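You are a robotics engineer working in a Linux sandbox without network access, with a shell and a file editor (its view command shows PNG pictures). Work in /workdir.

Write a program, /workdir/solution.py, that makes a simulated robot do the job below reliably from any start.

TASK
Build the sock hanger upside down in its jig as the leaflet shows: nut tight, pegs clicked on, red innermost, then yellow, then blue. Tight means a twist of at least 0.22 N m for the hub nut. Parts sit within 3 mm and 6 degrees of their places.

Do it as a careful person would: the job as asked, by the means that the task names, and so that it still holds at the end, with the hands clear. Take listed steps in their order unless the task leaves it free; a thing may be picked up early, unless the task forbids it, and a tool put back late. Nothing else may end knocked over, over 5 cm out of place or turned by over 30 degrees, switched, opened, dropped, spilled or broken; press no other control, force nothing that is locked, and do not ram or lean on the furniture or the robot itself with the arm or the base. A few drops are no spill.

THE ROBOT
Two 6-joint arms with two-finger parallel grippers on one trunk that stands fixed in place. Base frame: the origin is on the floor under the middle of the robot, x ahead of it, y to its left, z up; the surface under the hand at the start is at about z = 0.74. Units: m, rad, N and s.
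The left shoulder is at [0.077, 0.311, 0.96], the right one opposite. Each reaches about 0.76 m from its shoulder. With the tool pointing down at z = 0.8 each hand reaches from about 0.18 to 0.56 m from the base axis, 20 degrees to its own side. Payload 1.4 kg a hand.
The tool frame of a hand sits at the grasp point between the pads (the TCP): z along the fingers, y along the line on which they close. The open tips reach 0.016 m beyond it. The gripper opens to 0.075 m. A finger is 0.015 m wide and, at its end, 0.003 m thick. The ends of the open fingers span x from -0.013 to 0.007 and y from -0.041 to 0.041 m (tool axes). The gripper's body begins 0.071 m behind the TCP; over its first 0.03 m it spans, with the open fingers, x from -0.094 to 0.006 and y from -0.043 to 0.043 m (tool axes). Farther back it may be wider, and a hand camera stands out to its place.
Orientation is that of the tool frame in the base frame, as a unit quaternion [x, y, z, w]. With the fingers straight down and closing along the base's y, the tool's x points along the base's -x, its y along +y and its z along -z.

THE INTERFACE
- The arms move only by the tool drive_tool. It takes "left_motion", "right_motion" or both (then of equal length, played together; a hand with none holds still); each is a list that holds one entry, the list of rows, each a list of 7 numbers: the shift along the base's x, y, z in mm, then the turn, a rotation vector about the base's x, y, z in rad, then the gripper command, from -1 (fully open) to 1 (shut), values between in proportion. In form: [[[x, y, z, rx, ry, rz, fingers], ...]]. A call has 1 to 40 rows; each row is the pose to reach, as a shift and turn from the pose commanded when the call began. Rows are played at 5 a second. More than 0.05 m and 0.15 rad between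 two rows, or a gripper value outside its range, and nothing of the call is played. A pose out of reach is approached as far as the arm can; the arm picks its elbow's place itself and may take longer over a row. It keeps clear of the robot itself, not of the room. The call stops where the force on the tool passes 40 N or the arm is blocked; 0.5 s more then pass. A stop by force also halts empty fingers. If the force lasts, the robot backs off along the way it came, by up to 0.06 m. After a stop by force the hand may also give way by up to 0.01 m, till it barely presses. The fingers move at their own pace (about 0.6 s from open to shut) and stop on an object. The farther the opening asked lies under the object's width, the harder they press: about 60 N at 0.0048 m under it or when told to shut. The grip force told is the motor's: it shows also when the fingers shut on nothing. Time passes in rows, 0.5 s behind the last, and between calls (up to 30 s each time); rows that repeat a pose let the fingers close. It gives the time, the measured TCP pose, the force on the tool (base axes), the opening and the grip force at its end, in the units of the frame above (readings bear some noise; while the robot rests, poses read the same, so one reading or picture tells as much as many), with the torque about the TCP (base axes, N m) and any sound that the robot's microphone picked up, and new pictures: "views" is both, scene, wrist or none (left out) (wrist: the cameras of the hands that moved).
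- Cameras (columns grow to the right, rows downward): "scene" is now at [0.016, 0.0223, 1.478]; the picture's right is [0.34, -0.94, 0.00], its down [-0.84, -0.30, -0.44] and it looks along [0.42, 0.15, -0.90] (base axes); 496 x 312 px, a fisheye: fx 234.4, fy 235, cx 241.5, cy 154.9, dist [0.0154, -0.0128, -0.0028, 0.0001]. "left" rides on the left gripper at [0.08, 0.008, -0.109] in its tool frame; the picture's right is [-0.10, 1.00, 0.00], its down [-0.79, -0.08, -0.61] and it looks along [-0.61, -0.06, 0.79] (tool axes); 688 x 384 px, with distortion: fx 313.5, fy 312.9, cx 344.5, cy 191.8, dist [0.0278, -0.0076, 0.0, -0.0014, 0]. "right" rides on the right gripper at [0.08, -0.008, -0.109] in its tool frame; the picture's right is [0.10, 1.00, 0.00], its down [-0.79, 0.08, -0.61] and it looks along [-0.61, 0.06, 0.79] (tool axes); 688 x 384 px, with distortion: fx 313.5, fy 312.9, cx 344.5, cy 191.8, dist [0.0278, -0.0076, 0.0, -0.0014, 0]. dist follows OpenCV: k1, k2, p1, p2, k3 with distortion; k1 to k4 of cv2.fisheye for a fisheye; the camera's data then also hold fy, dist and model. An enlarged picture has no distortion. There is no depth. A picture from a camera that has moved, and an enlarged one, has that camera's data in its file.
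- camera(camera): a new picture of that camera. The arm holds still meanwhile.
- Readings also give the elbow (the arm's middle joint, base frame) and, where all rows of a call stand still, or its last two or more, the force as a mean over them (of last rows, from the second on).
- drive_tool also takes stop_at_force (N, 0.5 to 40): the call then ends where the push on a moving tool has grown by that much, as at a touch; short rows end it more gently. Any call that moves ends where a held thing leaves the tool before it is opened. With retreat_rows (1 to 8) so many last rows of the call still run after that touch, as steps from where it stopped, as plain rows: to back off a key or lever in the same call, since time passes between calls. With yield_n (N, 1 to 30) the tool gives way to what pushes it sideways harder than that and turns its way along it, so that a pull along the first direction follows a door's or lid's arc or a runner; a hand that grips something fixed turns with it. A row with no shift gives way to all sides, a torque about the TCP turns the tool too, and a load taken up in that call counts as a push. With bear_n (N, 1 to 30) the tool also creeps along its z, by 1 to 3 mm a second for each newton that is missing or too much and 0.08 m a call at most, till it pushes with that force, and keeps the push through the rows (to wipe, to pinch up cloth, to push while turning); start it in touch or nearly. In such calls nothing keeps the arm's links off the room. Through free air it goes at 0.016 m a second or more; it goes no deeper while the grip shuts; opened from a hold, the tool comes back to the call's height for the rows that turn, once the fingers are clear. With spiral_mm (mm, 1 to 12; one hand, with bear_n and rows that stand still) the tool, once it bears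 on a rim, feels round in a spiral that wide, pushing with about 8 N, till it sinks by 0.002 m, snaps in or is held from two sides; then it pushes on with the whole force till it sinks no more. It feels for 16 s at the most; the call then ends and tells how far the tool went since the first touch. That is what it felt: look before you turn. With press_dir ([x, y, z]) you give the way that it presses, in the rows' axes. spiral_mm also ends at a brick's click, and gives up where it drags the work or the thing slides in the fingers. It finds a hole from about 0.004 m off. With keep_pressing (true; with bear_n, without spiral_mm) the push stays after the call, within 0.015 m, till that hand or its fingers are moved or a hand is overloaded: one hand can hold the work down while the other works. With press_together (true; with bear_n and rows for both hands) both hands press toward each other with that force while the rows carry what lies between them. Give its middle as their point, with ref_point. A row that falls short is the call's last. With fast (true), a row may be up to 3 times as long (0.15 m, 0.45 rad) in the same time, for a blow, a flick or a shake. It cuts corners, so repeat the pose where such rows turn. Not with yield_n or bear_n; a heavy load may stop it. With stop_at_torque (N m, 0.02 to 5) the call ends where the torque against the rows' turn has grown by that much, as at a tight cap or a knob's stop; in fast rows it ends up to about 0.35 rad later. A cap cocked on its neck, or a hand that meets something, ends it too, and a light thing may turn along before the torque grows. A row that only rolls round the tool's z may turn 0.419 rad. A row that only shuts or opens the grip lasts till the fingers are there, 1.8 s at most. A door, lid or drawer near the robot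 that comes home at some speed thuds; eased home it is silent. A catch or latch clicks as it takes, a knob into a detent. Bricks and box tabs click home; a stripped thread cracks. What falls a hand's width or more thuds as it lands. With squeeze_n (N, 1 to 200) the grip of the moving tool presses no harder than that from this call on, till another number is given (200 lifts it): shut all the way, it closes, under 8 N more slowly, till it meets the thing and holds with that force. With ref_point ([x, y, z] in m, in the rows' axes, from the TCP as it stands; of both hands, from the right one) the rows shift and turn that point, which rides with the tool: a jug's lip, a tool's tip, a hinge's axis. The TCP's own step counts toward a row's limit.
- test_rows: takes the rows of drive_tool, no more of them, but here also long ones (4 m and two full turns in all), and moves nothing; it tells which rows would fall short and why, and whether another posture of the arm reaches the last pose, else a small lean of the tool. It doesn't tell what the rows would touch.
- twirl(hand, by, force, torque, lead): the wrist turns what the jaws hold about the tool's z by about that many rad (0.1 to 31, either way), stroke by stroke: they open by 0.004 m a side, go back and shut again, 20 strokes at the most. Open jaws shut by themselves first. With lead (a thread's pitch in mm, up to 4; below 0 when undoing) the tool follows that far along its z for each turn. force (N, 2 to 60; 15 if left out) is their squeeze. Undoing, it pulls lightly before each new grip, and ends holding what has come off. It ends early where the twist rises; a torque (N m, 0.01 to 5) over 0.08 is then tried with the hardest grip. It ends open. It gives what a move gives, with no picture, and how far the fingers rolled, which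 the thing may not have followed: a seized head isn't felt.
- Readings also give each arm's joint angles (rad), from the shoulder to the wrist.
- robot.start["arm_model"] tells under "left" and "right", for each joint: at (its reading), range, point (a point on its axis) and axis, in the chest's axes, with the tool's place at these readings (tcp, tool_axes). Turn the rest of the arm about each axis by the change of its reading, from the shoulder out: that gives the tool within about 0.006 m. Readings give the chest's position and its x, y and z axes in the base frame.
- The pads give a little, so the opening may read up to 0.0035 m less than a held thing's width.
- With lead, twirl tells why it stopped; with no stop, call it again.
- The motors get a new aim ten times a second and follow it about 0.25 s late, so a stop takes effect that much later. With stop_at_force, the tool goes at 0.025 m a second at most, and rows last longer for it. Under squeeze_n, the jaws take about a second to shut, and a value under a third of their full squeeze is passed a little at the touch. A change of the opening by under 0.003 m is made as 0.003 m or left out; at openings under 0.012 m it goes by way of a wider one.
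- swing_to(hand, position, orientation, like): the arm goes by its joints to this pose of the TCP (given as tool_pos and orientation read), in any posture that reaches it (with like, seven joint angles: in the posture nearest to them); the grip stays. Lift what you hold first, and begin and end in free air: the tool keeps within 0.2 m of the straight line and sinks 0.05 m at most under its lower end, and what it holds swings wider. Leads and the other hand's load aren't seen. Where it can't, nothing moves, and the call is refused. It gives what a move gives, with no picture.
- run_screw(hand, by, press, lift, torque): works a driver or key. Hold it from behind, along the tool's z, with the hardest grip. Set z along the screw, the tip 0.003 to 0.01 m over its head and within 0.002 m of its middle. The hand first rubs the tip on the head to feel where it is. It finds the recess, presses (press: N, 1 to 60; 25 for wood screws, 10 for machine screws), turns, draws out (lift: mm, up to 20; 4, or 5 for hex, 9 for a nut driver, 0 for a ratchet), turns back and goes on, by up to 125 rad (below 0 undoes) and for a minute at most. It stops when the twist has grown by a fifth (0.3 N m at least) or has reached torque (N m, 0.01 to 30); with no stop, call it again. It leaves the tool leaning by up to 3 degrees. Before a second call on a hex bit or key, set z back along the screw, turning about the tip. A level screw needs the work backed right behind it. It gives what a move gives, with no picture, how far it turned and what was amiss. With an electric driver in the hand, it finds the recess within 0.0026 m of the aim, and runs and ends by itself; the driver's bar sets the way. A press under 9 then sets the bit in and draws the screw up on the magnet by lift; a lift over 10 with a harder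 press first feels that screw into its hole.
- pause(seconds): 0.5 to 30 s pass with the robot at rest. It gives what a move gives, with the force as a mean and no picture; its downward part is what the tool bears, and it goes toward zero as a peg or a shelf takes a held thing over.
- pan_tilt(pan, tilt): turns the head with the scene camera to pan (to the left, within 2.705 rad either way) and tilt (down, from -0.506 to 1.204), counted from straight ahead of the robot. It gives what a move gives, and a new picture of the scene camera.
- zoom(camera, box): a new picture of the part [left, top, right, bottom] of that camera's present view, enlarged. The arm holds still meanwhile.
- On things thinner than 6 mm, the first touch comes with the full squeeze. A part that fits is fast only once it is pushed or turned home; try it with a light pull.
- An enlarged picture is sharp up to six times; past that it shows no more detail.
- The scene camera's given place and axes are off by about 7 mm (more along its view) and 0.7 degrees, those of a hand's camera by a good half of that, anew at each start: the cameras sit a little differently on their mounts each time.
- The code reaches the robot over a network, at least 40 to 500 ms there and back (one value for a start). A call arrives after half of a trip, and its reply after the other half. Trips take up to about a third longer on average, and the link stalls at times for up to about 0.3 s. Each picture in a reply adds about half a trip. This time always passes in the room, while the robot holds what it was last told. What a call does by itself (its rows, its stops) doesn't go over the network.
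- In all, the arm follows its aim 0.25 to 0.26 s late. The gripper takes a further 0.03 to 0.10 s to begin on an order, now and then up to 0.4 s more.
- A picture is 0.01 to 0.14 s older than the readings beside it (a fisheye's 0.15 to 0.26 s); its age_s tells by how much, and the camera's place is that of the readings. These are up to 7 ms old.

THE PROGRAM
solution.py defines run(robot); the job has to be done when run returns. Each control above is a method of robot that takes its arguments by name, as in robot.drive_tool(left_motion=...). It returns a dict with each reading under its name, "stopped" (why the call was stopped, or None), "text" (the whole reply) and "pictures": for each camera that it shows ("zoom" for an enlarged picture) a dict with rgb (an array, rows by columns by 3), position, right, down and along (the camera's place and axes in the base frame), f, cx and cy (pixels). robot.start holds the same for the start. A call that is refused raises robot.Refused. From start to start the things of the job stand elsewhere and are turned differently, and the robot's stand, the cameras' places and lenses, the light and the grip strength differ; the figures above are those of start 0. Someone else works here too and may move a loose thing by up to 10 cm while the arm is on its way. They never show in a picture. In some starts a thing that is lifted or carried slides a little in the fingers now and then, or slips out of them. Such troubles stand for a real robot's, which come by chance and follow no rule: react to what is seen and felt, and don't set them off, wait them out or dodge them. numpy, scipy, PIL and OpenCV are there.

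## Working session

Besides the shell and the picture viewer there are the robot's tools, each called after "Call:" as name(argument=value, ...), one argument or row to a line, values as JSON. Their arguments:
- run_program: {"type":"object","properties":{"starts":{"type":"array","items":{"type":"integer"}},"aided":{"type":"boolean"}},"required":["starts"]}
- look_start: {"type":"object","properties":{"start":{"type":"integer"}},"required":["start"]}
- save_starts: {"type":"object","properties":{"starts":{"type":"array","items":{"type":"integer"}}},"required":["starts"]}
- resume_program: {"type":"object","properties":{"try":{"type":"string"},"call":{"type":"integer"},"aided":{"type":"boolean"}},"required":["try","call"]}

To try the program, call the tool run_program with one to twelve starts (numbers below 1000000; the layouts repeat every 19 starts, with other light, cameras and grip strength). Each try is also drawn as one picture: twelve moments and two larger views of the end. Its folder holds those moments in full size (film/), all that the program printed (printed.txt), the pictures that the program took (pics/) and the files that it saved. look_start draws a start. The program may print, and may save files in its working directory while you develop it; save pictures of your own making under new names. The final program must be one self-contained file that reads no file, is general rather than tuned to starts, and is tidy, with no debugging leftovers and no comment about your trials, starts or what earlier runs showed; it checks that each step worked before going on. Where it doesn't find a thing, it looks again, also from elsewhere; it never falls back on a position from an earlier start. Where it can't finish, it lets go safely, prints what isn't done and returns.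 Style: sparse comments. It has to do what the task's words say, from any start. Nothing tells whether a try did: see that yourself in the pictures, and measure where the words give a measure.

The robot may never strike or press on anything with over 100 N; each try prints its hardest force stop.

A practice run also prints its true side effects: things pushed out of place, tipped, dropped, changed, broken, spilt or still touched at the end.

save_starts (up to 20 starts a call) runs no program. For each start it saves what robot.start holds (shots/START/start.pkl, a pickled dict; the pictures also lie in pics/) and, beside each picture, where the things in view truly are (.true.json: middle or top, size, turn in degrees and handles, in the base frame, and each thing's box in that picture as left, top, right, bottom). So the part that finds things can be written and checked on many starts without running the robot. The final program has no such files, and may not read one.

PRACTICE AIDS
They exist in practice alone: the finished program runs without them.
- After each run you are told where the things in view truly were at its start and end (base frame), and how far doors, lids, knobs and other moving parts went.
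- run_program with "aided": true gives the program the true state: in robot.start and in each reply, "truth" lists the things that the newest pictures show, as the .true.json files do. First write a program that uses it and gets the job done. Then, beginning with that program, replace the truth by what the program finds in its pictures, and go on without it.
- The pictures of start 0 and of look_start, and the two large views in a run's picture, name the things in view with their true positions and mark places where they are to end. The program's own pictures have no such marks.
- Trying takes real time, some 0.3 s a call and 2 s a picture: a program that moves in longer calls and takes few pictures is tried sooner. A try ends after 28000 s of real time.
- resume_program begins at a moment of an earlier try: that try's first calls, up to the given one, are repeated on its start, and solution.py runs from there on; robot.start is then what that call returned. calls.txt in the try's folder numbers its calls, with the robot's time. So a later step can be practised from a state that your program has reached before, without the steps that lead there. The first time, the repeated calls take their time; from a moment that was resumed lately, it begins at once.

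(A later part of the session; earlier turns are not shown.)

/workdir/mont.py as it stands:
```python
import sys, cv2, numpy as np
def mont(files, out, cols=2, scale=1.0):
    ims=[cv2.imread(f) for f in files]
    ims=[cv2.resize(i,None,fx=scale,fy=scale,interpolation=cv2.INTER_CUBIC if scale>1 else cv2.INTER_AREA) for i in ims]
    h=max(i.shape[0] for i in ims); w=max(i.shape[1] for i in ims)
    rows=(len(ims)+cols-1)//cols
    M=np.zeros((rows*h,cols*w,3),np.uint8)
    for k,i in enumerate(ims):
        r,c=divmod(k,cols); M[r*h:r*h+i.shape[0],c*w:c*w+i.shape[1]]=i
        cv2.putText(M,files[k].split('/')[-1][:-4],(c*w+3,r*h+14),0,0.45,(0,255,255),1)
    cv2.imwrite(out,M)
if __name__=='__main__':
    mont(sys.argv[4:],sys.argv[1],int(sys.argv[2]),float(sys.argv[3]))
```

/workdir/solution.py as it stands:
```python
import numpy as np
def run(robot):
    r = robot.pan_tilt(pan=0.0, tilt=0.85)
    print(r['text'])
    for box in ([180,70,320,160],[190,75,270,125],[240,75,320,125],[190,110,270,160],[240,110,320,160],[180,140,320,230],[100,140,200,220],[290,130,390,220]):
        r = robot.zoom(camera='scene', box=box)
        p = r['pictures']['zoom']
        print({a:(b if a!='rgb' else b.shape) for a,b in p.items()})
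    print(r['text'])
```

View /workdir/v/b.png

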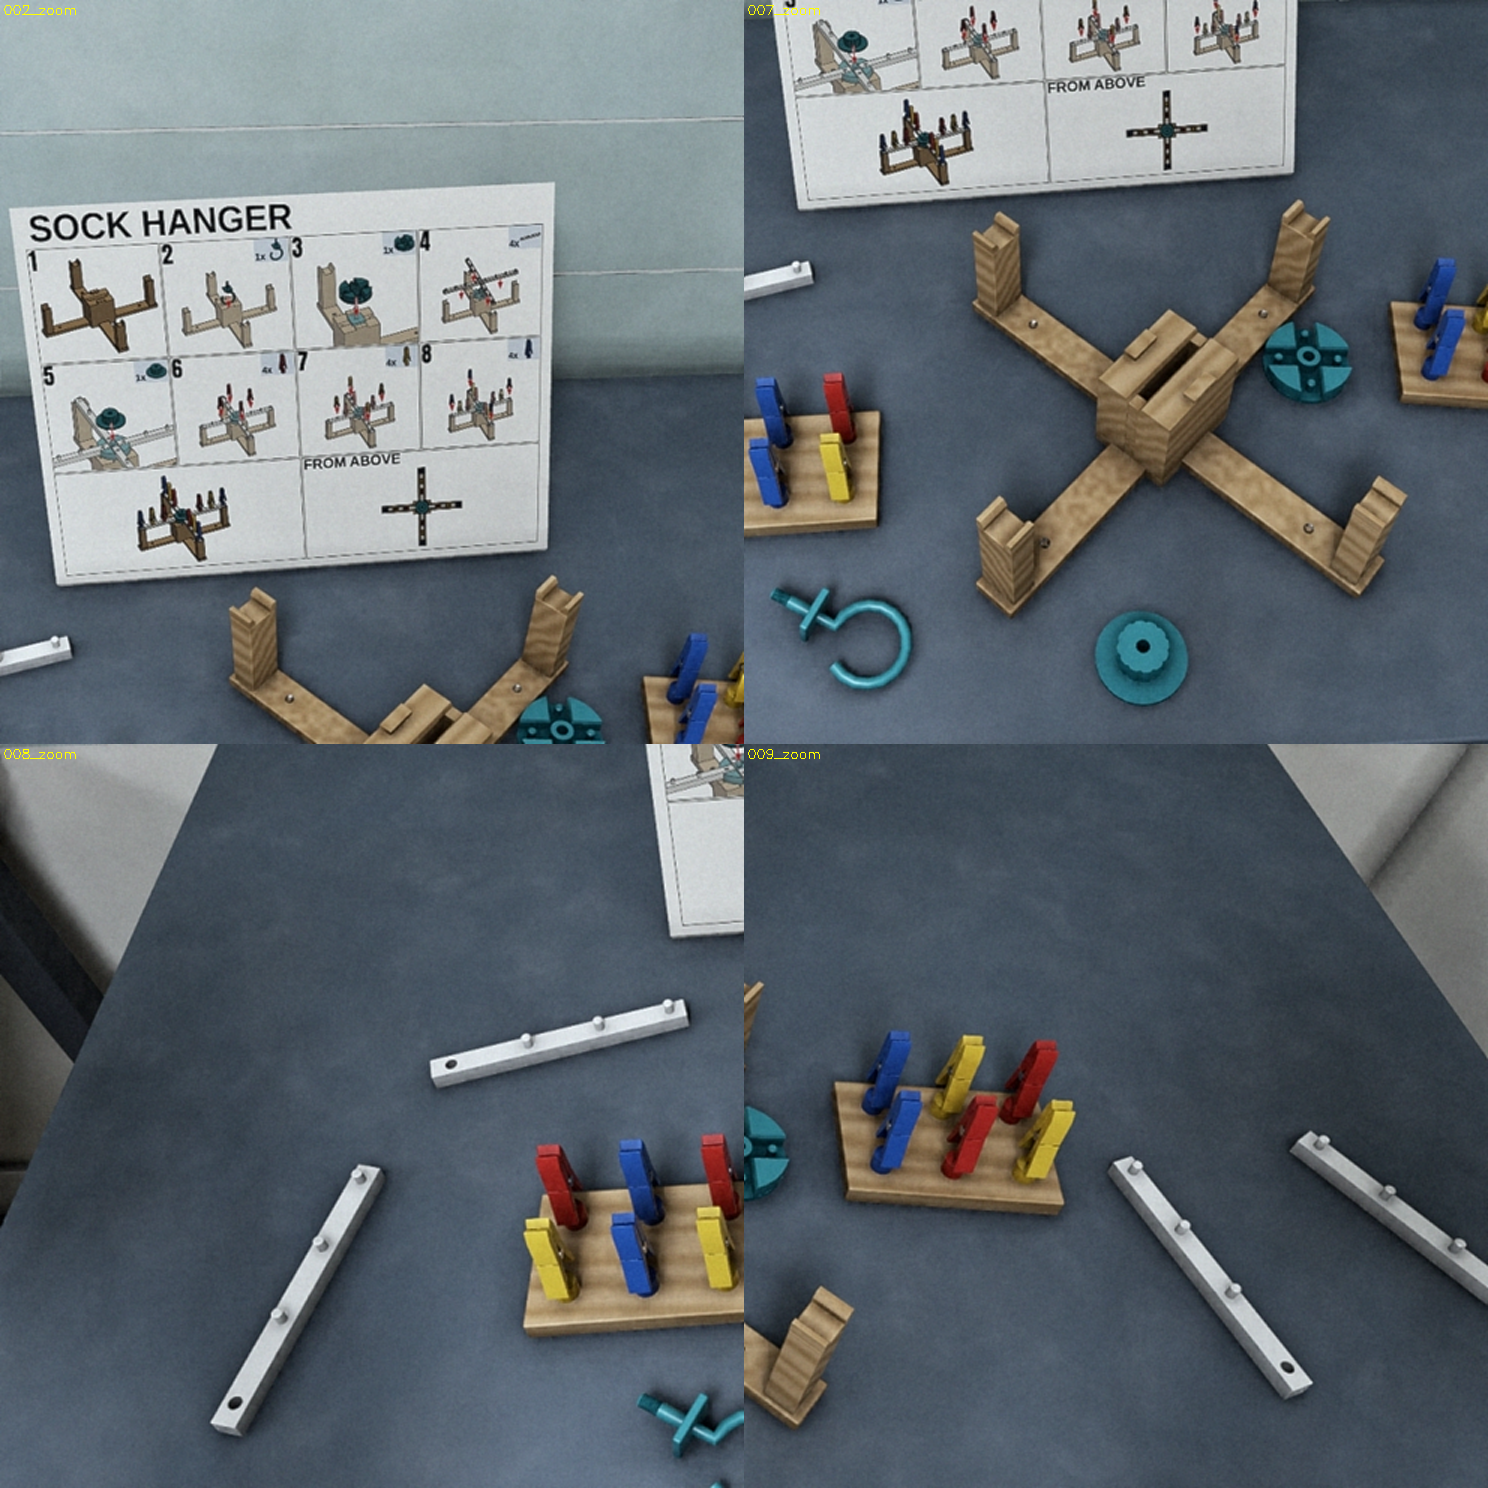

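View /workdir/runs/003_start0/film.png

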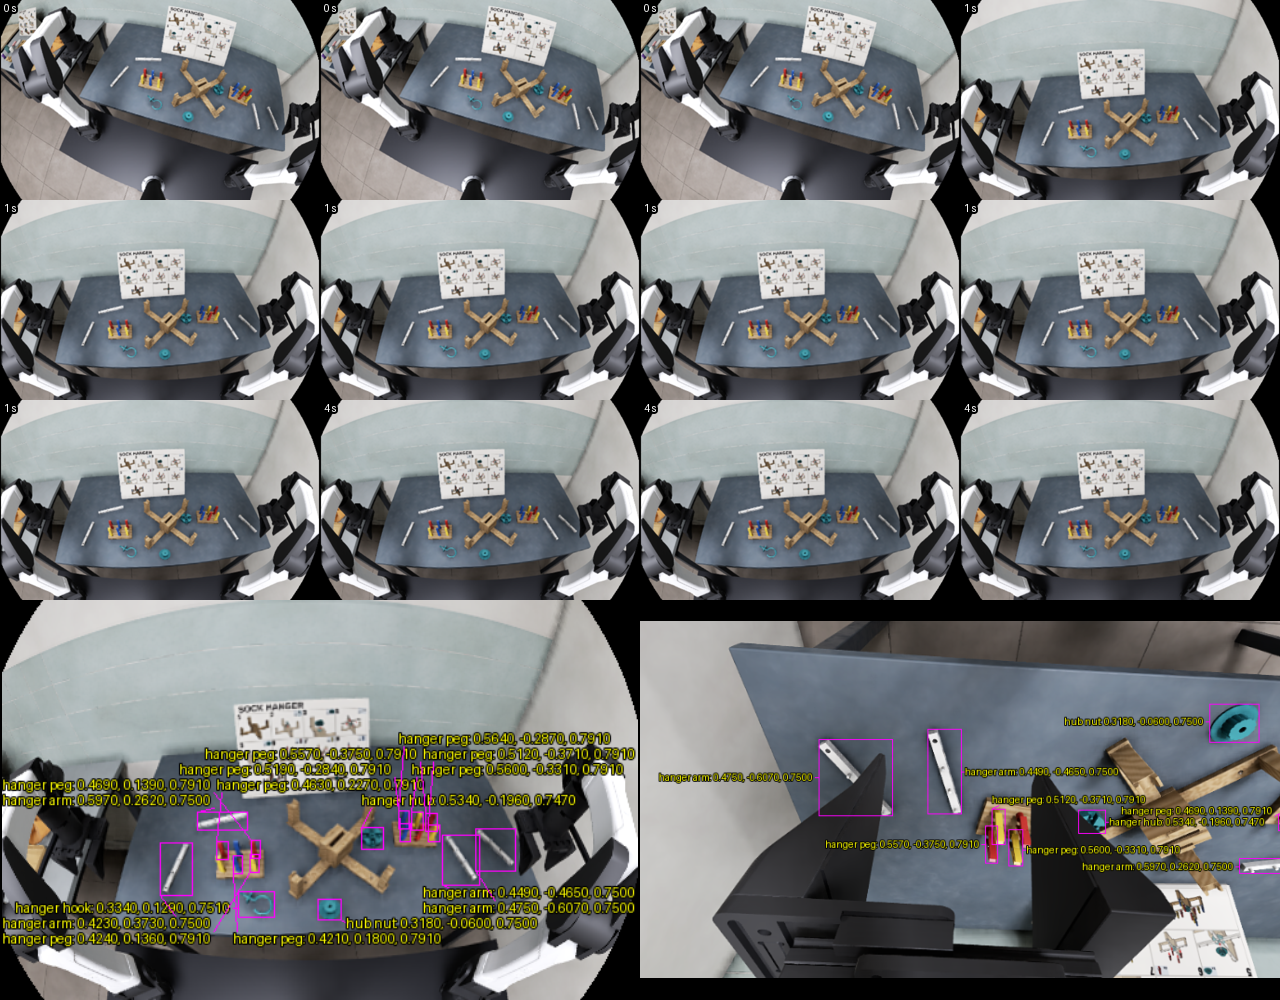

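```bash
cd /workdir; cat > lay.py <<'EOF'
import json,glob,cv2,numpy as np
M=np.full((5*300,4*480,3),255,np.uint8)
for s in range(19):
    T={}
    for c in ('scene','left','right'):
        for t in json.load(open(f'shots/{s}/pics/000_{c}.true.json'))['things']:
            T[(t['name'],tuple(t['centre']))]=t
    r,c=divmod(s,4)
    def P(x,y): return (int(c*480+240-y*320),int(r*300+290-(x-0.05)*320))
    cv2.rectangle(M,(c*480,r*300),(c*480+479,r*300+299),(0,0,0))
    cv2.putText(M,str(s),(c*480+5,r*300+20),0,0.6,(0,0,0),2)
    for y in (-.3,.3): cv2.circle(M,P(0.06,y),4,(0,0,0),-1); cv2.circle(M,P(0.06,y),int(.55*320),(200,200,200),1)
    out=[]
    for t in T.values():
        x,y,z=t['centre']; a=np.radians(t['yaw']); d=np.array([np.cos(a),np.sin(a)])
        n=t['name']
        if 'arm' in n:
            cv2.line(M,P(*(np.array([x,y])-.08*d)),P(*(np.array([x,y])+.08*d)),(90,90,90),4); cv2.circle(M,P(*(np.array([x,y])-.07*d)),4,(0,0,255),-1)
        elif 'peg' in n: cv2.circle(M,P(x,y),3,(0,150,255),-1)
        elif 'hook' in n:
            e=np.array([-d[1],d[0]]); cv2.circle(M,P(x,y),9,(200,150,0),2); cv2.line(M,P(x,y),P(*(np.array([x,y])+.05*e)),(200,150,0),2)
        elif 'nut' in n: cv2.circle(M,P(x,y),9,(0,180,0),-1)
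        elif 'hub' in n: cv2.circle(M,P(x,y),10,(200,150,0),-1)
        else: print(n)
        if 'hook' in n or 'hub' in n: out.append((n[-4:],t['centre'],t['yaw'],t['tilt']))
    print(s,len(T),out)
cv2.imwrite('v/a.png',cv2.resize(M,None,fx=.8,fy=.8,interpolation=cv2.INTER_AREA))
EOF
python3 lay.py; python3 mont.py v/b.png 4 0.9 $(for s in $(seq 0 18); do echo shots/$s/pics/000_scene.png; done)
```

```text
0 16 [('hook', [0.334, 0.129, 0.751], -25.0, 80), (' hub', [0.534, -0.196, 0.747], -2.0, 0), (' nut', [0.318, -0.06, 0.75], 170.0, 0)]
1 16 [('hook', [0.377, 0.252, 0.751], -27.0, 80), (' hub', [0.39, -0.325, 0.747], -136.0, 0), (' nut', [0.3, -0.125, 0.75], -139.0, 0)]
2 16 [('hook', [0.21, 0.095, 0.751], -6.0, 80), (' hub', [0.269, -0.081, 0.747], -6.0, 0), (' nut', [0.364, -0.234, 0.75], 120.0, 0)]
3 16 [('hook', [0.348, 0.203, 0.751], -9.0, 80), (' hub', [0.336, -0.239, 0.747], 38.0, 0), (' nut', [0.452, -0.116, 0.75], -149.0, 0)]
4 16 [('hook', [0.315, 0.198, 0.751], -23.0, 80), (' hub', [0.503, -0.111, 0.747], -146.0, 0), (' nut', [0.596, -0.494, 0.75], 14.0, 0)]
5 16 [('hook', [0.251, 0.053, 0.751], -23.0, 80), (' hub', [0.242, -0.15, 0.747], 69.0, 0), (' nut', [0.348, -0.564, 0.75], -25.0, 0)]
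6 16 [('hook', [0.236, 0.1, 0.751], -2.0, 80), (' hub', [0.301, -0.483, 0.747], -110.0, 0), (' nut', [0.25, -0.018, 0.75], 84.0, 0)]
7 16 [('hook', [0.274, 0.083, 0.751], 33.0, 80), (' hub', [0.26, -0.266, 0.747], -18.0, 0), (' nut', [0.284, -0.497, 0.75], 13.0, 0)]
8 16 [('hook', [0.325, 0.286, 0.751], 6.0, 80), (' hub', [0.359, -0.351, 0.747], 110.0, 0), (' nut', [0.503, -0.047, 0.75], 127.0, 0)]
9 16 [('hook', [0.327, 0.173, 0.751], -30.0, 80), (' hub', [0.305, -0.076, 0.747], 145.0, 0), (' nut', [0.656, -0.26, 0.75], -18.0, 0)]
10 16 [('hook', [0.313, 0.23, 0.751], -9.0, 80), (' hub', [0.286, -0.154, 0.747], 71.0, 0), (' nut', [0.299, -0.251, 0.75], -23.0, 0)]
11 16 [('hook', [0.272, 0.231, 0.751], -15.0, 80), (' hub', [0.268, -0.206, 0.747], 33.0, 0), (' nut', [0.277, 0.006, 0.75], 48.0, 0)]
12 16 [('hook', [0.222, 0.147, 0.751], -4.0, 80), (' hub', [0.477, -0.19, 0.747], 50.0, 0), (' nut', [0.369, -0.159, 0.75], 94.0, 0)]
13 16 [('hook', [0.329, 0.06, 0.751], -4.0, 80), (' hub', [0.323, -0.387, 0.747], -173.0, 0)]
14 16 [('hook', [0.343, 0.16, 0.751], 14.0, 80), (' hub', [0.324, -0.206, 0.747], -15.0, 0), (' nut', [0.391, -0.419, 0.75], 102.0, 0)]
15 16 [('hook', [0.42, 0.104, 0.751], 21.0, 80), (' hub', [0.547, -0.227, 0.747], 79.0, 0), (' nut', [0.371, -0.324, 0.75], 75.0, 0)]
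16 16 [('hook', [0.262, 0.139, 0.751], -41.0, 80), (' hub', [0.253, -0.094, 0.747], 6.0, 0), (' nut', [0.23, -0.339, 0.75], 98.0, 0)]
17 16 [('hook', [0.262, 0.189, 0.751], 23.0, 80), (' hub', [0.254, -0.075, 0.747], -94.0, 0), (' nut', [0.314, -0.48, 0.75], 73.0, 0)]
18 16 [('hook', [0.308, 0.202, 0.751], 18.0, 80), (' hub', [0.488, -0.259, 0.747], 122.0, 0), (' nut', [0.495, -0.394, 0.75], 145.0, 0)]
```

View /workdir/v/a.png

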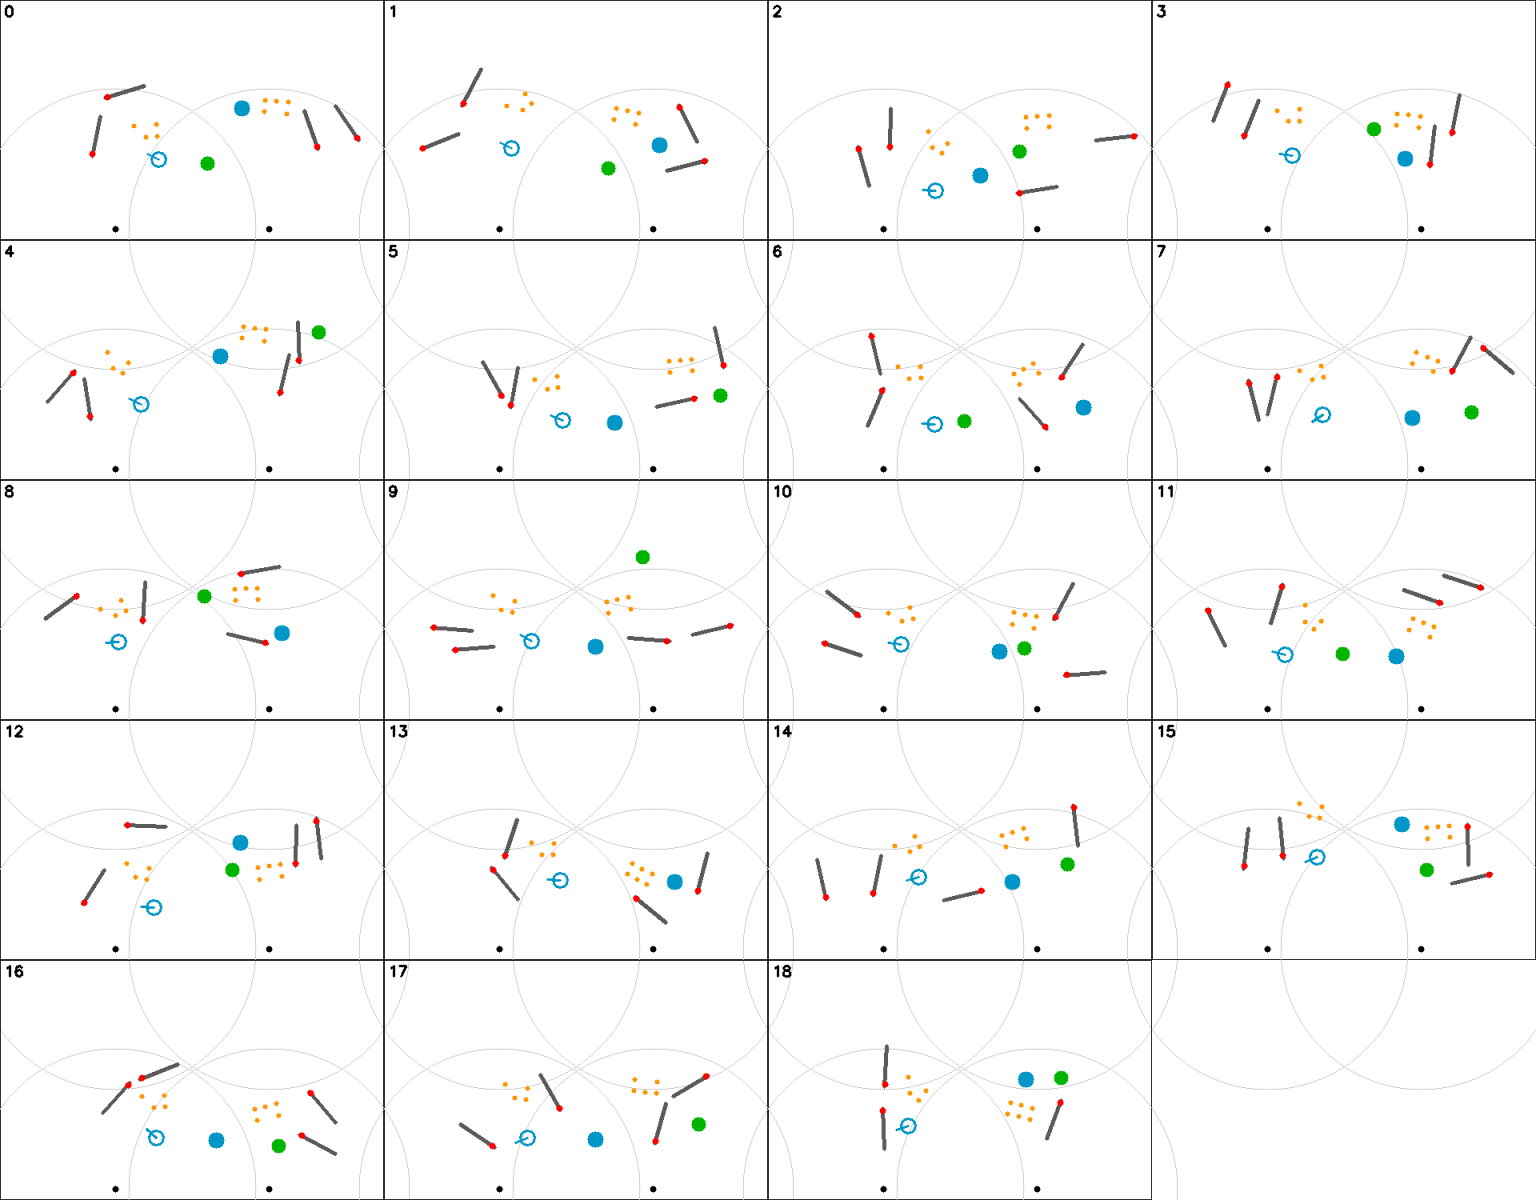

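View /workdir/v/b.png

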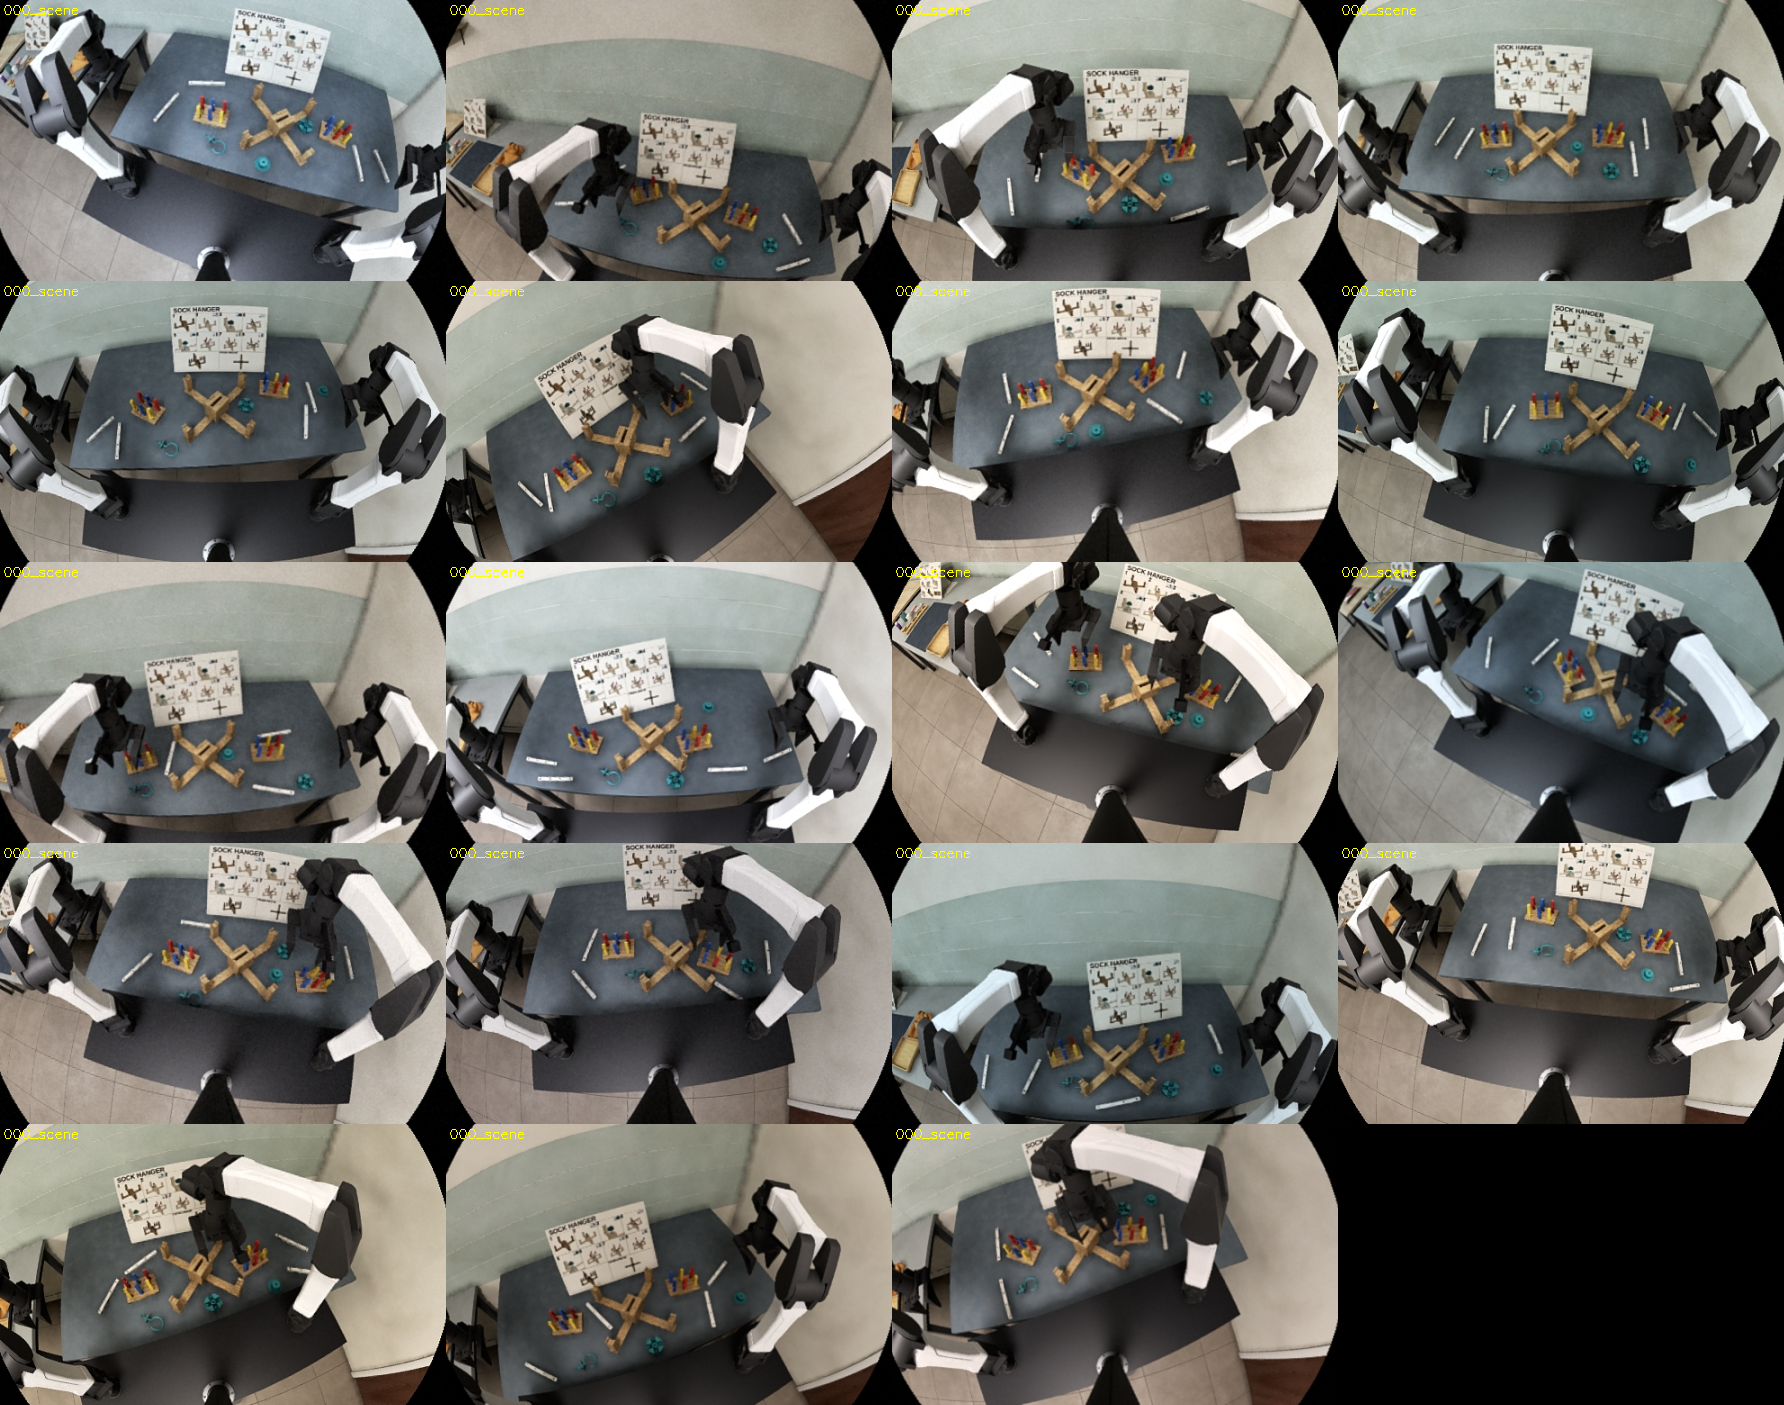

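```bash
cd /workdir; cat > base.py <<'EOF'
import numpy as np, pickle, json
from scipy.spatial.transform import Rotation as Rot
np.set_printoptions(precision=4, suppress=True, linewidth=160)
DOWN = np.diag([-1., 1., -1.])
def Rz(a): return Rot.from_rotvec([0,0,a]).as_matrix()
def Rx(a): return Rot.from_rotvec([a,0,0]).as_matrix()
def Ry(a): return Rot.from_rotvec([0,a,0]).as_matrix()
class H:
    def __init__(s, robot):
        s.robot=robot; s.last=robot.start; s.g={'left':-1,'right':-1}
    def pose(s,h):
        return np.array(s.last[h+'_tool_pos']), Rot.from_quat(s.last[h+'_orientation']).as_matrix()
    def rel(s,h,d,rv=(0,0,0),g=None,step=0.03,hold=2,**kw):
        if g is not None: s.g[h]=g
        d=np.array(d,float); rv=np.array(rv,float)
        n=int(max(1,np.ceil(np.linalg.norm(d)/step),np.ceil(np.linalg.norm(rv)/0.12)))
        rows=[[*(d*1000*k/n),*(rv*k/n),s.g[h]] for k in range(1,n+1)]
        rows+= [rows[-1]]*hold
        rows=[[float(x) for x in r] for r in rows]
        s.last=s.robot.drive_tool(**{h+'_motion':[rows]},views='none',**kw)
        return s.last
    def go(s,h,p,R,n=1,**kw):
        for i in range(n):
            p0,R0=s.pose(h)
            s.rel(h,np.array(p)-p0,Rot.from_matrix(R@R0.T).as_rotvec(),**kw)
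            p1,R1=s.pose(h)
            print(h,'t',s.last['clock'],'err',(p1-p)*1000,np.degrees(Rot.from_matrix(R1@R.T).as_rotvec()),'F',s.last[h+'_force'],s.last['stopped'])
    def shot(s,h):
        s.last=r=s.robot.camera(camera=h); return r
EOF
cat base.py > solution.py; cat >> solution.py <<'EOF'
def run(robot):
    h=H(robot)
    print(robot.start.keys())
    h.go('left',[0.40,0.05,0.98],DOWN,n=3)
    print(h.last['text'])
    r=h.shot('left'); print(r['text']); print(r.keys())
    h.go('left',[0.46,-0.02,0.90],Rz(-0.3)@DOWN,n=3)
    h.shot('left')
    r=robot.zoom(camera='left',box=[244,40,444,240]); print(r['text'])
    print({a:(b if a!='rgb' else b.shape) for a,b in r['pictures']['zoom'].items()})
    r=robot.zoom(camera='left',box=[172,40,516,232]); print(r['text'])
    print({a:(b if a!='rgb' else b.shape) for a,b in r['pictures']['zoom'].items()})
    for d in ([.001,0,0],[.001,0,0],[.001,0,0],[.001,0,0],[-.001,0,0],[-.001,0,0],[-.001,0,0],[-.001,0,0],[-.001,0,0],[-.001,0,0],[0,.001,0],[0,.001,0],[0,.001,0],[0,.001,0],[0,-.001,0],[0,-.001,0],[0,-.001,0],[0,-.001,0],[0,-.001,0],[0,0,.001],[0,0,.001],[0,0,.001],[0,0,.001],[0,0,-.001],[0,0,-.001],[0,0,-.001],[0,0,-.001]):
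        p0,R0=h.pose('left')
        h.rel('left',d,hold=1)
        p1,R1=h.pose('left')
        print(np.array(d)*1000,(p1-p0)*1000,np.degrees(Rot.from_matrix(R1@R0.T).as_rotvec()),h.last['left_force'],h.last['clock'])
EOF
```

```text
(no output)
```

Call:
run_program(
  starts=[0],
  aided=true,
)

```text
start 0: the program crashed; ended at 6 s after 4 calls; force stops 0; side effects: none; picture: runs/004_start0/film.png
truly, at the start (base frame, m): hanger hook middle [0.334, 0.129, 0.751], turned -25.0 degrees; hanger hub middle [0.534, -0.196, 0.747], turned -2.0 degrees; hanger arm middle [0.597, 0.262, 0.75], turned -72.0 degrees; hanger arm middle [0.449, -0.465, 0.75], turned 19.0 degrees; hanger arm middle [0.423, 0.373, 0.75], turned -12.0 degrees; hanger arm middle [0.475, -0.607, 0.75], turned 34.0 degrees; hub nut middle [0.318, -0.06, 0.75], turned 170.0 degrees; hanger peg middle [0.463, 0.227, 0.791], turned 4.0 degrees; hanger peg middle [0.56, -0.331, 0.791], turned -5.0 degrees; hanger peg middle [0.519, -0.284, 0.791], turned -5.0 degrees; hanger peg middle [0.469, 0.139, 0.791], turned 4.0 degrees; hanger peg middle [0.512, -0.371, 0.791], turned -5.0 degrees; hanger peg middle [0.421, 0.18, 0.791], turned 4.0 degrees; hanger peg middle [0.557, -0.375, 0.791], turned -5.0 degrees; hanger peg middle [0.424, 0.136, 0.791], turned 4.0 degrees; hanger peg middle [0.564, -0.287, 0.791], turned -5.0 degrees
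truly, at the end (base frame, m): hanger hook middle [0.334, 0.129, 0.751], turned -25.0 degrees; hanger hub middle [0.534, -0.196, 0.747], turned -2.0 degrees; hanger arm middle [0.597, 0.262, 0.75], turned -72.0 degrees; hanger arm middle [0.449, -0.465, 0.75], turned 19.0 degrees; hanger arm middle [0.423, 0.373, 0.75], turned -12.0 degrees; hanger arm middle [0.475, -0.607, 0.75], turned 34.0 degrees; hub nut middle [0.318, -0.06, 0.75], turned 170.0 degrees; hanger peg middle [0.463, 0.227, 0.791], turned 4.0 degrees; hanger peg middle [0.56, -0.331, 0.791], turned -5.0 degrees; hanger peg middle [0.519, -0.284, 0.791], turned -5.0 degrees; hanger peg middle [0.469, 0.139, 0.791], turned 4.0 degrees; hanger peg middle [0.512, -0.371, 0.791], turned -5.0 degrees; hanger peg middle [0.421, 0.18, 0.791], turned 4.0 degrees; hanger peg middle [0.557, -0.375, 0.791], turned -5.0 degrees; hanger peg middle [0.424, 0.136, 0.791], turned 4.0 degrees; hanger peg middle [0.564, -0.287, 0.791], turned -5.0 degrees
dict_keys(['stopped', 'text', 'clock', 'left_tool_pos', 'left_orientation', 'left_force', 'left_wrist_torque', 'left_opening', 'left_finger_force', 'left_joint angles', 'left_elbow', 'right_tool_pos', 'right_orientation', 'right_force', 'right_wrist_torque', 'right_opening', 'right_finger_force', 'right_joint angles', 'right_elbow', 'chest position', 'chest axes', 'head pan, tilt', 'truth', 'pictures', 'arm_model'])
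left t 3.4 err [-10.8  36.6   1. ] [-0.6875 -1.0313 -0.5729] F [-9.0, 6.8, -4.7] None
left t 4.3 err [-11.5  35.    2.4] [-0.5729 -0.6875  0.    ] F [-10.0, 6.5, -4.5] None
left t 5.6 err [-10.7  30.4   0.1] [-0.5729 -0.5729  0.1146] F [-3.8, 3.5, -2.0] None
clock: 5.6
left_tool_pos: [0.3893, 0.0804, 0.9801]
left_orientation: [-0.001, 1.0, -0.005, 0.005]
left_force: [-3.8, 3.5, -2.0]
left_wrist_torque: [-0.04, 0.02, -0.01]
left_opening: 0.075
left_finger_force: 0.0
left_joint angles: [0.531, 0.665, 0.0, 0.932, 1.531, 1.569, 0.532]
left_elbow: [0.2179, 0.207, 1.1679]
left hand out of reach, approached as far as the arm can: row 1 (row 1: joint 4 at its end (1 is at the shoulder); short by 0.014 m and 0.017 rad)
right_tool_pos: [0.2529, -0.4631, 1.0327]
right_orientation: [0.006, 1.0, -0.01, 0.0]
right_force: [-0.4, 0.1, 0.3]
right_wrist_torque: [-0.01, 0.0, 0.03]
right_opening: 0.075
right_finger_force: 0.0
right_joint angles: [-0.595, 0.068, 0.0, 1.546, 1.518, 1.587, -0.585]
right_elbow: [0.091, -0.321, 1.2231]
left joints allow a turn about the tool's z of: [0.175, -1.396]
chest position: [-0.0001, 0.0, 0.9599]
chest axes: [[1.0, 0.0, 0.0], [0.0, 1.0, 0.0], [0.0, 0.0, 1.0]]
head pan, tilt: [0.346, 1.112]
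taken
dict_keys(['stopped', 'text', 'taken', 'truth', 'pictures'])
Traceback (most recent call last):
  File "solution.py", line 36, in run
    h.go('left',[0.46,-0.02,0.90],Rz(-0.3)@DOWN,n=3)
    ~~~~^^^^^^^^^^^^^^^^^^^^^^^^^^^^^^^^^^^^^^^^^^^^
  File "solution.py", line 24, in go
    p0,R0=s.pose(h)
          ~~~~~~^^^
  File "solution.py", line 12, in pose
    return np.array(s.last[h+'_tool_pos']), Rot.from_quat(s.last[h+'_orientation']).as_matrix()
                    ~~~~~~^^^^^^^^^^^^^^^
KeyError: 'left_tool_pos'
```

```bash
cd /workdir; cat >> base.py <<'EOF'
class Kin:
    USE=[0,1,3,4,5,6]
    def __init__(s,start,h):
        m=start['arm_model'][h]; u=s.USE
        C=np.array(start['chest axes']).T; c=np.array(start['chest position'])
        s.q0=np.array(m['at'])[u]; s.lo,s.hi=np.array(m['range'])[u].T
        s.pt=np.array(m['point'])[u]@C.T+c; s.ax=np.array(m['axis'])[u]@C.T
        s.ax/=np.linalg.norm(s.ax,axis=1)[:,None]
        s.p0=C@m['tcp']+c; s.R0=Rot.from_matrix(C@np.array(m['tool_axes']).T).as_matrix()
    def fk(s,q,full=False):
        R=np.eye(3); t=np.zeros(3); P=[];A=[]
        for k,M in enumerate(Rot.from_rotvec(s.ax*(q-s.q0)[:,None]).as_matrix()):
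            P.append(R@s.pt[k]+t); A.append(R@s.ax[k])
            t=t+R@(s.pt[k]-M@s.pt[k]); R=R@M
        p=R@s.p0+t
        if full:
            P=np.array(P);A=np.array(A)
            return p,R@s.R0,np.vstack([np.cross(A,p-P).T,A.T]),P
        return p,R@s.R0
    def ik(s,p,R,q=None,lim=True):
        q=(s.q0 if q is None else q).copy()
        for i in range(60):
            a,B,J,_=s.fk(q,True)
            e=np.r_[p-a,Rot.from_matrix(R@B.T).as_rotvec()]
            if np.abs(e).max()<1e-5: break
            W=np.array([1,1,1,.2,.2,.2])
            dq=np.linalg.solve((J.T*W**2)@J+1e-5*np.eye(6),(J.T*W**2)@e)
            q=q+dq*min(1,.4/np.abs(dq).max())
            if lim: q=np.clip(q,s.lo,s.hi)
        return q,np.linalg.norm(e[:3])+.1*np.linalg.norm(e[3:])
EOF
sed -i 's/s.last=r=s.robot.camera(camera=h); return r/return s.robot.camera(camera=h)/' base.py
python3 - <<'EOF'
from base import *
st=pickle.load(open('shots/0/start.pkl','rb'))
K=Kin(st,'left')
print(K.fk(np.array([0.531, 0.665, 0.932, 1.531, 1.569, 0.532])))
print(K.fk(np.array([0,0,np.pi/2,0,np.pi/2,0]),True))
for tilt in (0,10,20,30):
  print('tilt',tilt)
  for z in (0.75,0.8,0.85,0.88,0.9,0.92,0.95,0.98,1.02):
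    ok=[]
    for r in np.arange(0.1,0.75,0.01):
        q,e=K.ik(np.array([0.06+r,0.3,z]),Ry(-np.radians(tilt))@DOWN)
        if e<1e-3: ok.append(r)
    print(z,np.round([min(ok),max(ok)],2) if ok else None)
EOF
```

```text
(array([0.3887, 0.0805, 0.9804]), array([[-0.9999, -0.0007,  0.0109],
       [-0.0008,  1.    , -0.0084],
       [-0.0109, -0.0084, -0.9999]]))
(array([0.5654, 0.2998, 1.2399]), array([[ 0.    ,  0.0003,  1.    ],
       [-0.0001,  1.    , -0.0003],
       [-1.    , -0.0001,  0.    ]]), array([[-0.0002,  0.28  ,  0.016 , -0.0441,  0.0001, -0.    ],
       [-0.5054, -0.0001, -0.    ,  0.    ,  0.1663, -0.044 ],
       [-0.    , -0.4853, -0.4853, -0.2404, -0.    , -0.0001],
       [ 0.    ,  0.0004,  0.0004,  0.0004,  0.    , -1.    ],
       [ 0.    ,  1.    ,  1.    ,  1.    , -0.    ,  0.0003],
       [-1.    ,  0.    ,  0.    , -0.    ,  1.    , -0.    ]]), array([[0.06  , 0.3   , 0.919 ],
       [0.0801, 0.3   , 0.9599],
       [0.08  , 0.2999, 1.2239],
       [0.325 , 0.2999, 1.284 ],
       [0.3991, 0.2999, 1.3234],
       [0.4343, 0.2998, 1.2839]]))
tilt 0
0.75 [0.1  0.49]
0.8 [0.1  0.48]
0.85 [0.1  0.47]
0.88 [0.1  0.46]
0.9 [0.1  0.45]
0.92 [0.1  0.44]
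0.95 [0.1  0.41]
0.98 [0.1  0.38]
1.02 [0.14 0.31]
tilt 10
0.75 [0.1  0.53]
0.8 [0.1  0.52]
0.85 [0.1  0.51]
0.88 [0.1 0.5]
0.9 [0.1 0.5]
0.92 [0.1  0.49]
0.95 [0.1  0.47]
0.98 [0.1  0.45]
1.02 [0.1  0.41]
tilt 20
0.75 [0.14 0.57]
0.8 [0.1  0.57]
0.85 [0.1  0.56]
0.88 [0.1  0.55]
0.9 [0.1  0.54]
0.92 [0.1  0.53]
0.95 [0.1  0.52]
0.98 [0.1 0.5]
1.02 [0.1  0.47]
tilt 30
0.75 [0.19 0.61]
0.8 [0.15 0.61]
0.85 [0.1 0.6]
0.88 [0.1  0.59]
0.9 [0.1  0.59]
0.92 [0.1  0.58]
0.95 [0.1  0.57]
0.98 [0.1  0.55]
1.02 [0.1  0.53]
```

```bash
cd /workdir; cat >> base.py <<'EOF'
CAM={'left':np.array([0.08,0.008,-0.109]),'right':np.array([0.08,-0.008,-0.109])}
def lookpose(hand,target,az,tilt,dist,back=0.0):
    R=Rz(np.radians(az))@Ry(-np.radians(tilt))@DOWN
    a=np.radians(back)
    d=R@np.array([-np.sin(np.radians(37.6)-a),0,np.cos(np.radians(37.6)-a)])
    return np.array(target)-dist*d-R@CAM[hand],R
def project(p,X):
    v=(np.atleast_2d(X)-p['position'])@np.array([p['right'],p['down'],p['along']]).T
    return v[:,:2]/v[:,2:]*p['f']+[p['cx'],p['cy']]
def zoomat(robot,hand,pic,X,half):
    u,v=project(pic,X)[0]
    u=np.clip(u,half,688-half); v=np.clip(v,half*0.6,384-half*0.6)
    return robot.zoom(camera=hand,box=[int(u-half),int(v-half*0.6),int(u+half),int(v+half*0.6)])
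EOF
cat base.py > solution.py; cat >> solution.py <<'EOF'
def run(robot):
    h=H(robot)
    K={a:Kin(robot.start,a) for a in ('left','right')}
    def view(hand,t,az,tilt,dist,half,back=20):
        p,R=lookpose(hand,t,az,tilt,dist,back)
        q,e=K[hand].ik(p,R)
        print('view',hand,t,p,q,e)
        if e>1e-3: return
        h.go(hand,p,R,n=2)
        pic=h.shot(hand)['pictures'][hand]
        r=zoomat(robot,hand,pic,t,half)
        print({a:(b if a!='rgb' else b.shape) for a,b in r['pictures']['zoom'].items()})
    view('left',[.334,.129,.75],-30,0,.27,80)
    view('left',[.334,.129,.75],-80,0,.27,80)
    view('left',[.45,-.02,.80],-35,0,.25,100)
    for d in ([.001,0,0],[.001,0,0],[.001,0,0],[.001,0,0],[-.001,0,0],[-.001,0,0],[-.001,0,0],[-.001,0,0],[-.001,0,0],[-.001,0,0],[0,.001,0],[0,.001,0],[0,.001,0],[0,.001,0],[0,-.001,0],[0,-.001,0],[0,-.001,0],[0,-.001,0],[0,-.001,0],[0,0,.001],[0,0,.001],[0,0,.001],[0,0,.001],[0,0,-.001],[0,0,-.001],[0,0,-.001],[0,0,-.001]):
        p0,R0=h.pose('left')
        h.rel('left',d,hold=1)
        p1,R1=h.pose('left')
        print(np.array(d)*1000,(p1-p0)*1000,np.degrees(Rot.from_matrix(R1@R0.T).as_rotvec()).round(2),h.last['left_force'],h.last['clock'])
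EOF
```

```text
(no output)
```

Call:
run_program(
  starts=[0],
)

```text
start 0: the program ran to its end; ended at 41 s after 35 calls; force stops 0; side effects: none; picture: runs/005_start0/film.png
truly, at the start (base frame, m): hanger hook middle [0.334, 0.129, 0.751], turned -25.0 degrees; hanger hub middle [0.534, -0.196, 0.747], turned -2.0 degrees; hanger arm middle [0.597, 0.262, 0.75], turned -72.0 degrees; hanger arm middle [0.449, -0.465, 0.75], turned 19.0 degrees; hanger arm middle [0.423, 0.373, 0.75], turned -12.0 degrees; hanger arm middle [0.475, -0.607, 0.75], turned 34.0 degrees; hub nut middle [0.318, -0.06, 0.75], turned 170.0 degrees; hanger peg middle [0.463, 0.227, 0.791], turned 4.0 degrees; hanger peg middle [0.56, -0.331, 0.791], turned -5.0 degrees; hanger peg middle [0.519, -0.284, 0.791], turned -5.0 degrees; hanger peg middle [0.469, 0.139, 0.791], turned 4.0 degrees; hanger peg middle [0.512, -0.371, 0.791], turned -5.0 degrees; hanger peg middle [0.421, 0.18, 0.791], turned 4.0 degrees; hanger peg middle [0.557, -0.375, 0.791], turned -5.0 degrees; hanger peg middle [0.424, 0.136, 0.791], turned 4.0 degrees; hanger peg middle [0.564, -0.287, 0.791], turned -5.0 degrees
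truly, at the end (base frame, m): hanger hook middle [0.334, 0.129, 0.751], turned -25.0 degrees; hanger hub middle [0.534, -0.196, 0.747], turned -2.0 degrees; hanger arm middle [0.597, 0.262, 0.75], turned -72.0 degrees; hanger arm middle [0.449, -0.465, 0.75], turned 19.0 degrees; hanger arm middle [0.423, 0.373, 0.75], turned -12.0 degrees; hanger arm middle [0.475, -0.607, 0.75], turned 34.0 degrees; hub nut middle [0.318, -0.06, 0.75], turned 170.0 degrees; hanger peg middle [0.56, -0.331, 0.791], turned -5.0 degrees; hanger peg middle [0.519, -0.284, 0.791], turned -5.0 degrees; hanger peg middle [0.469, 0.139, 0.791], turned 4.0 degrees; hanger peg middle [0.512, -0.371, 0.791], turned -5.0 degrees; hanger peg middle [0.421, 0.18, 0.791], turned 4.0 degrees; hanger peg middle [0.557, -0.375, 0.791], turned -5.0 degrees; hanger peg middle [0.424, 0.136, 0.791], turned 4.0 degrees; hanger peg middle [0.564, -0.287, 0.791], turned -5.0 degrees; hanger peg middle [0.516, -0.327, 0.791], turned -5.0 degrees
y': 666.1, 'age_s': 0.119, 'rgb': (382, 688, 3)}
view left [0.334, 0.129, 0.75] [0.3258 0.1292 0.8984] [ 0.664   0.3289  1.7677  1.045   1.5707 -0.732 ] 4.389805232302395e-08
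left t 8.4 err [ 4.3632 -1.2258 -4.2615] [0.2806 0.5127 1.2841] F [6.6, -4.1, 0.6] None
left t 9.8 err [ 0.1632 -1.4258  0.4385] [-0.1473 -0.1755  0.1395] F [7.2, -4.0, 1.1] None
{'position': array([0.3185, 0.2077, 1.0082]), 'right': array([0.9972, 0.0758, 0.003 ]), 'down': array([ 0.0578, -0.7858,  0.6158]), 'along': array([ 0.049 , -0.6138, -0.7879]), 'f': 1258.4, 'cx': 301.6, 'cy': 669.9, 'age_s': 0.114, 'rgb': (382, 688, 3)}
view left [0.45, -0.02, 0.8] [ 0.449  -0.0291  0.9293] [0.6945 1.0861 0.4349 1.3811 1.5707 0.084 ] 0.05000441436990905
[1. 0. 0.] [0.1 0.  0. ] [ 0.   -0.   -0.16] [5.1, -2.7, 0.9] 11.5
[1. 0. 0.] [0.2 0.1 0. ] [ 0.   -0.   -0.16] [4.1, -2.5, 0.3] 12.6
[1. 0. 0.] [0.2 0.2 0. ] [ 0.   -0.   -0.16] [3.9, -3.1, 0.2] 13.8
[1. 0. 0.] [ 0.3  0.1 -0.1] [0. 0. 0.] [3.3, -1.5, 0.0] 14.9
[-1.  0.  0.] [0. 0. 0.] [0. 0. 0.] [2.9, -1.9, 0.0] 16.0
[-1.  0.  0.] [-0.1 -0.2  0. ] [0. 0. 0.] [4.1, -2.6, 0.6] 17.1
[-1.  0.  0.] [-0.1  0.   0. ] [0. 0. 0.] [4.8, -3.0, 0.6] 18.2
[-1.  0.  0.] [-0.5  0.  -0.1] [-0.01  0.16 -0.  ] [5.8, -3.7, 0.1] 19.3
[-1.  0.  0.] [-0.5  0.3 -0.1] [0. 0. 0.] [6.7, -3.8, 0.5] 20.4
[-1.  0.  0.] [-1.   0.4  0.1] [-0.   -0.   -0.16] [7.1, -3.8, 1.1] 21.6
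[0. 1. 0.] [-0.6  0.6 -0.8] [ 0.15  0.17 -0.  ] [6.4, -4.1, 0.7] 22.6
[0. 1. 0.] [-0.1  0.2  0.3] [-0.15 -0.17  0.  ] [6.5, -5.0, 0.9] 23.8
[0. 1. 0.] [-0.5  0.5  0.6] [0. 0. 0.] [6.3, -4.7, 1.2] 24.9
[0. 1. 0.] [0.2 0.3 0.2] [0.   0.   0.16] [6.6, -4.9, 0.3] 26.0
[ 0. -1.  0.] [-0.6 -0.2 -0.6] [ 0.16  0.01 -0.16] [6.5, -4.2, 1.0] 27.1
[ 0. -1.  0.] [ 0.  -0.1  0. ] [0. 0. 0.] [6.3, -2.1, 0.6] 28.3
[ 0. -1.  0.] [-0.1  0.   0.1] [0. 0. 0.] [3.9, -2.0, -0.1] 29.4
[ 0. -1.  0.] [ 0.  -0.1  0. ] [-0.01  0.16  0.  ] [3.9, -1.1, -1.7] 30.5
[ 0. -1.  0.] [-0.6 -0.2  0.1] [-0.   -0.   -0.09] [2.2, -0.1, -1.2] 31.6
[0. 0. 1.] [-0.4 -0.5  0. ] [-0.    0.   -0.16] [2.2, 0.5, -1.9] 32.8
[0. 0. 1.] [0. 0. 0.] [0. 0. 0.] [1.6, 0.1, -1.4] 33.9
[0. 0. 1.] [0.  0.1 0. ] [0. 0. 0.] [0.4, 1.3, -2.2] 35.0
[0. 0. 1.] [0.  0.  0.1] [0. 0. 0.] [0.0, 0.7, -4.0] 36.1
[ 0.  0. -1.] [0. 0. 0.] [0. 0. 0.] [1.8, 0.6, -0.9] 37.2
[ 0.  0. -1.] [ 0.  -0.1 -0.1] [0. 0. 0.] [2.1, -0.4, -1.8] 38.3
[ 0.  0. -1.] [0.1 0.  0. ] [0. 0. 0.] [1.9, -0.7, -1.1] 39.5
[ 0.  0. -1.] [-0.1  0.   0. ] [ 0.01 -0.16  0.  ] [3.1, -1.0, -0.6] 40.6
```

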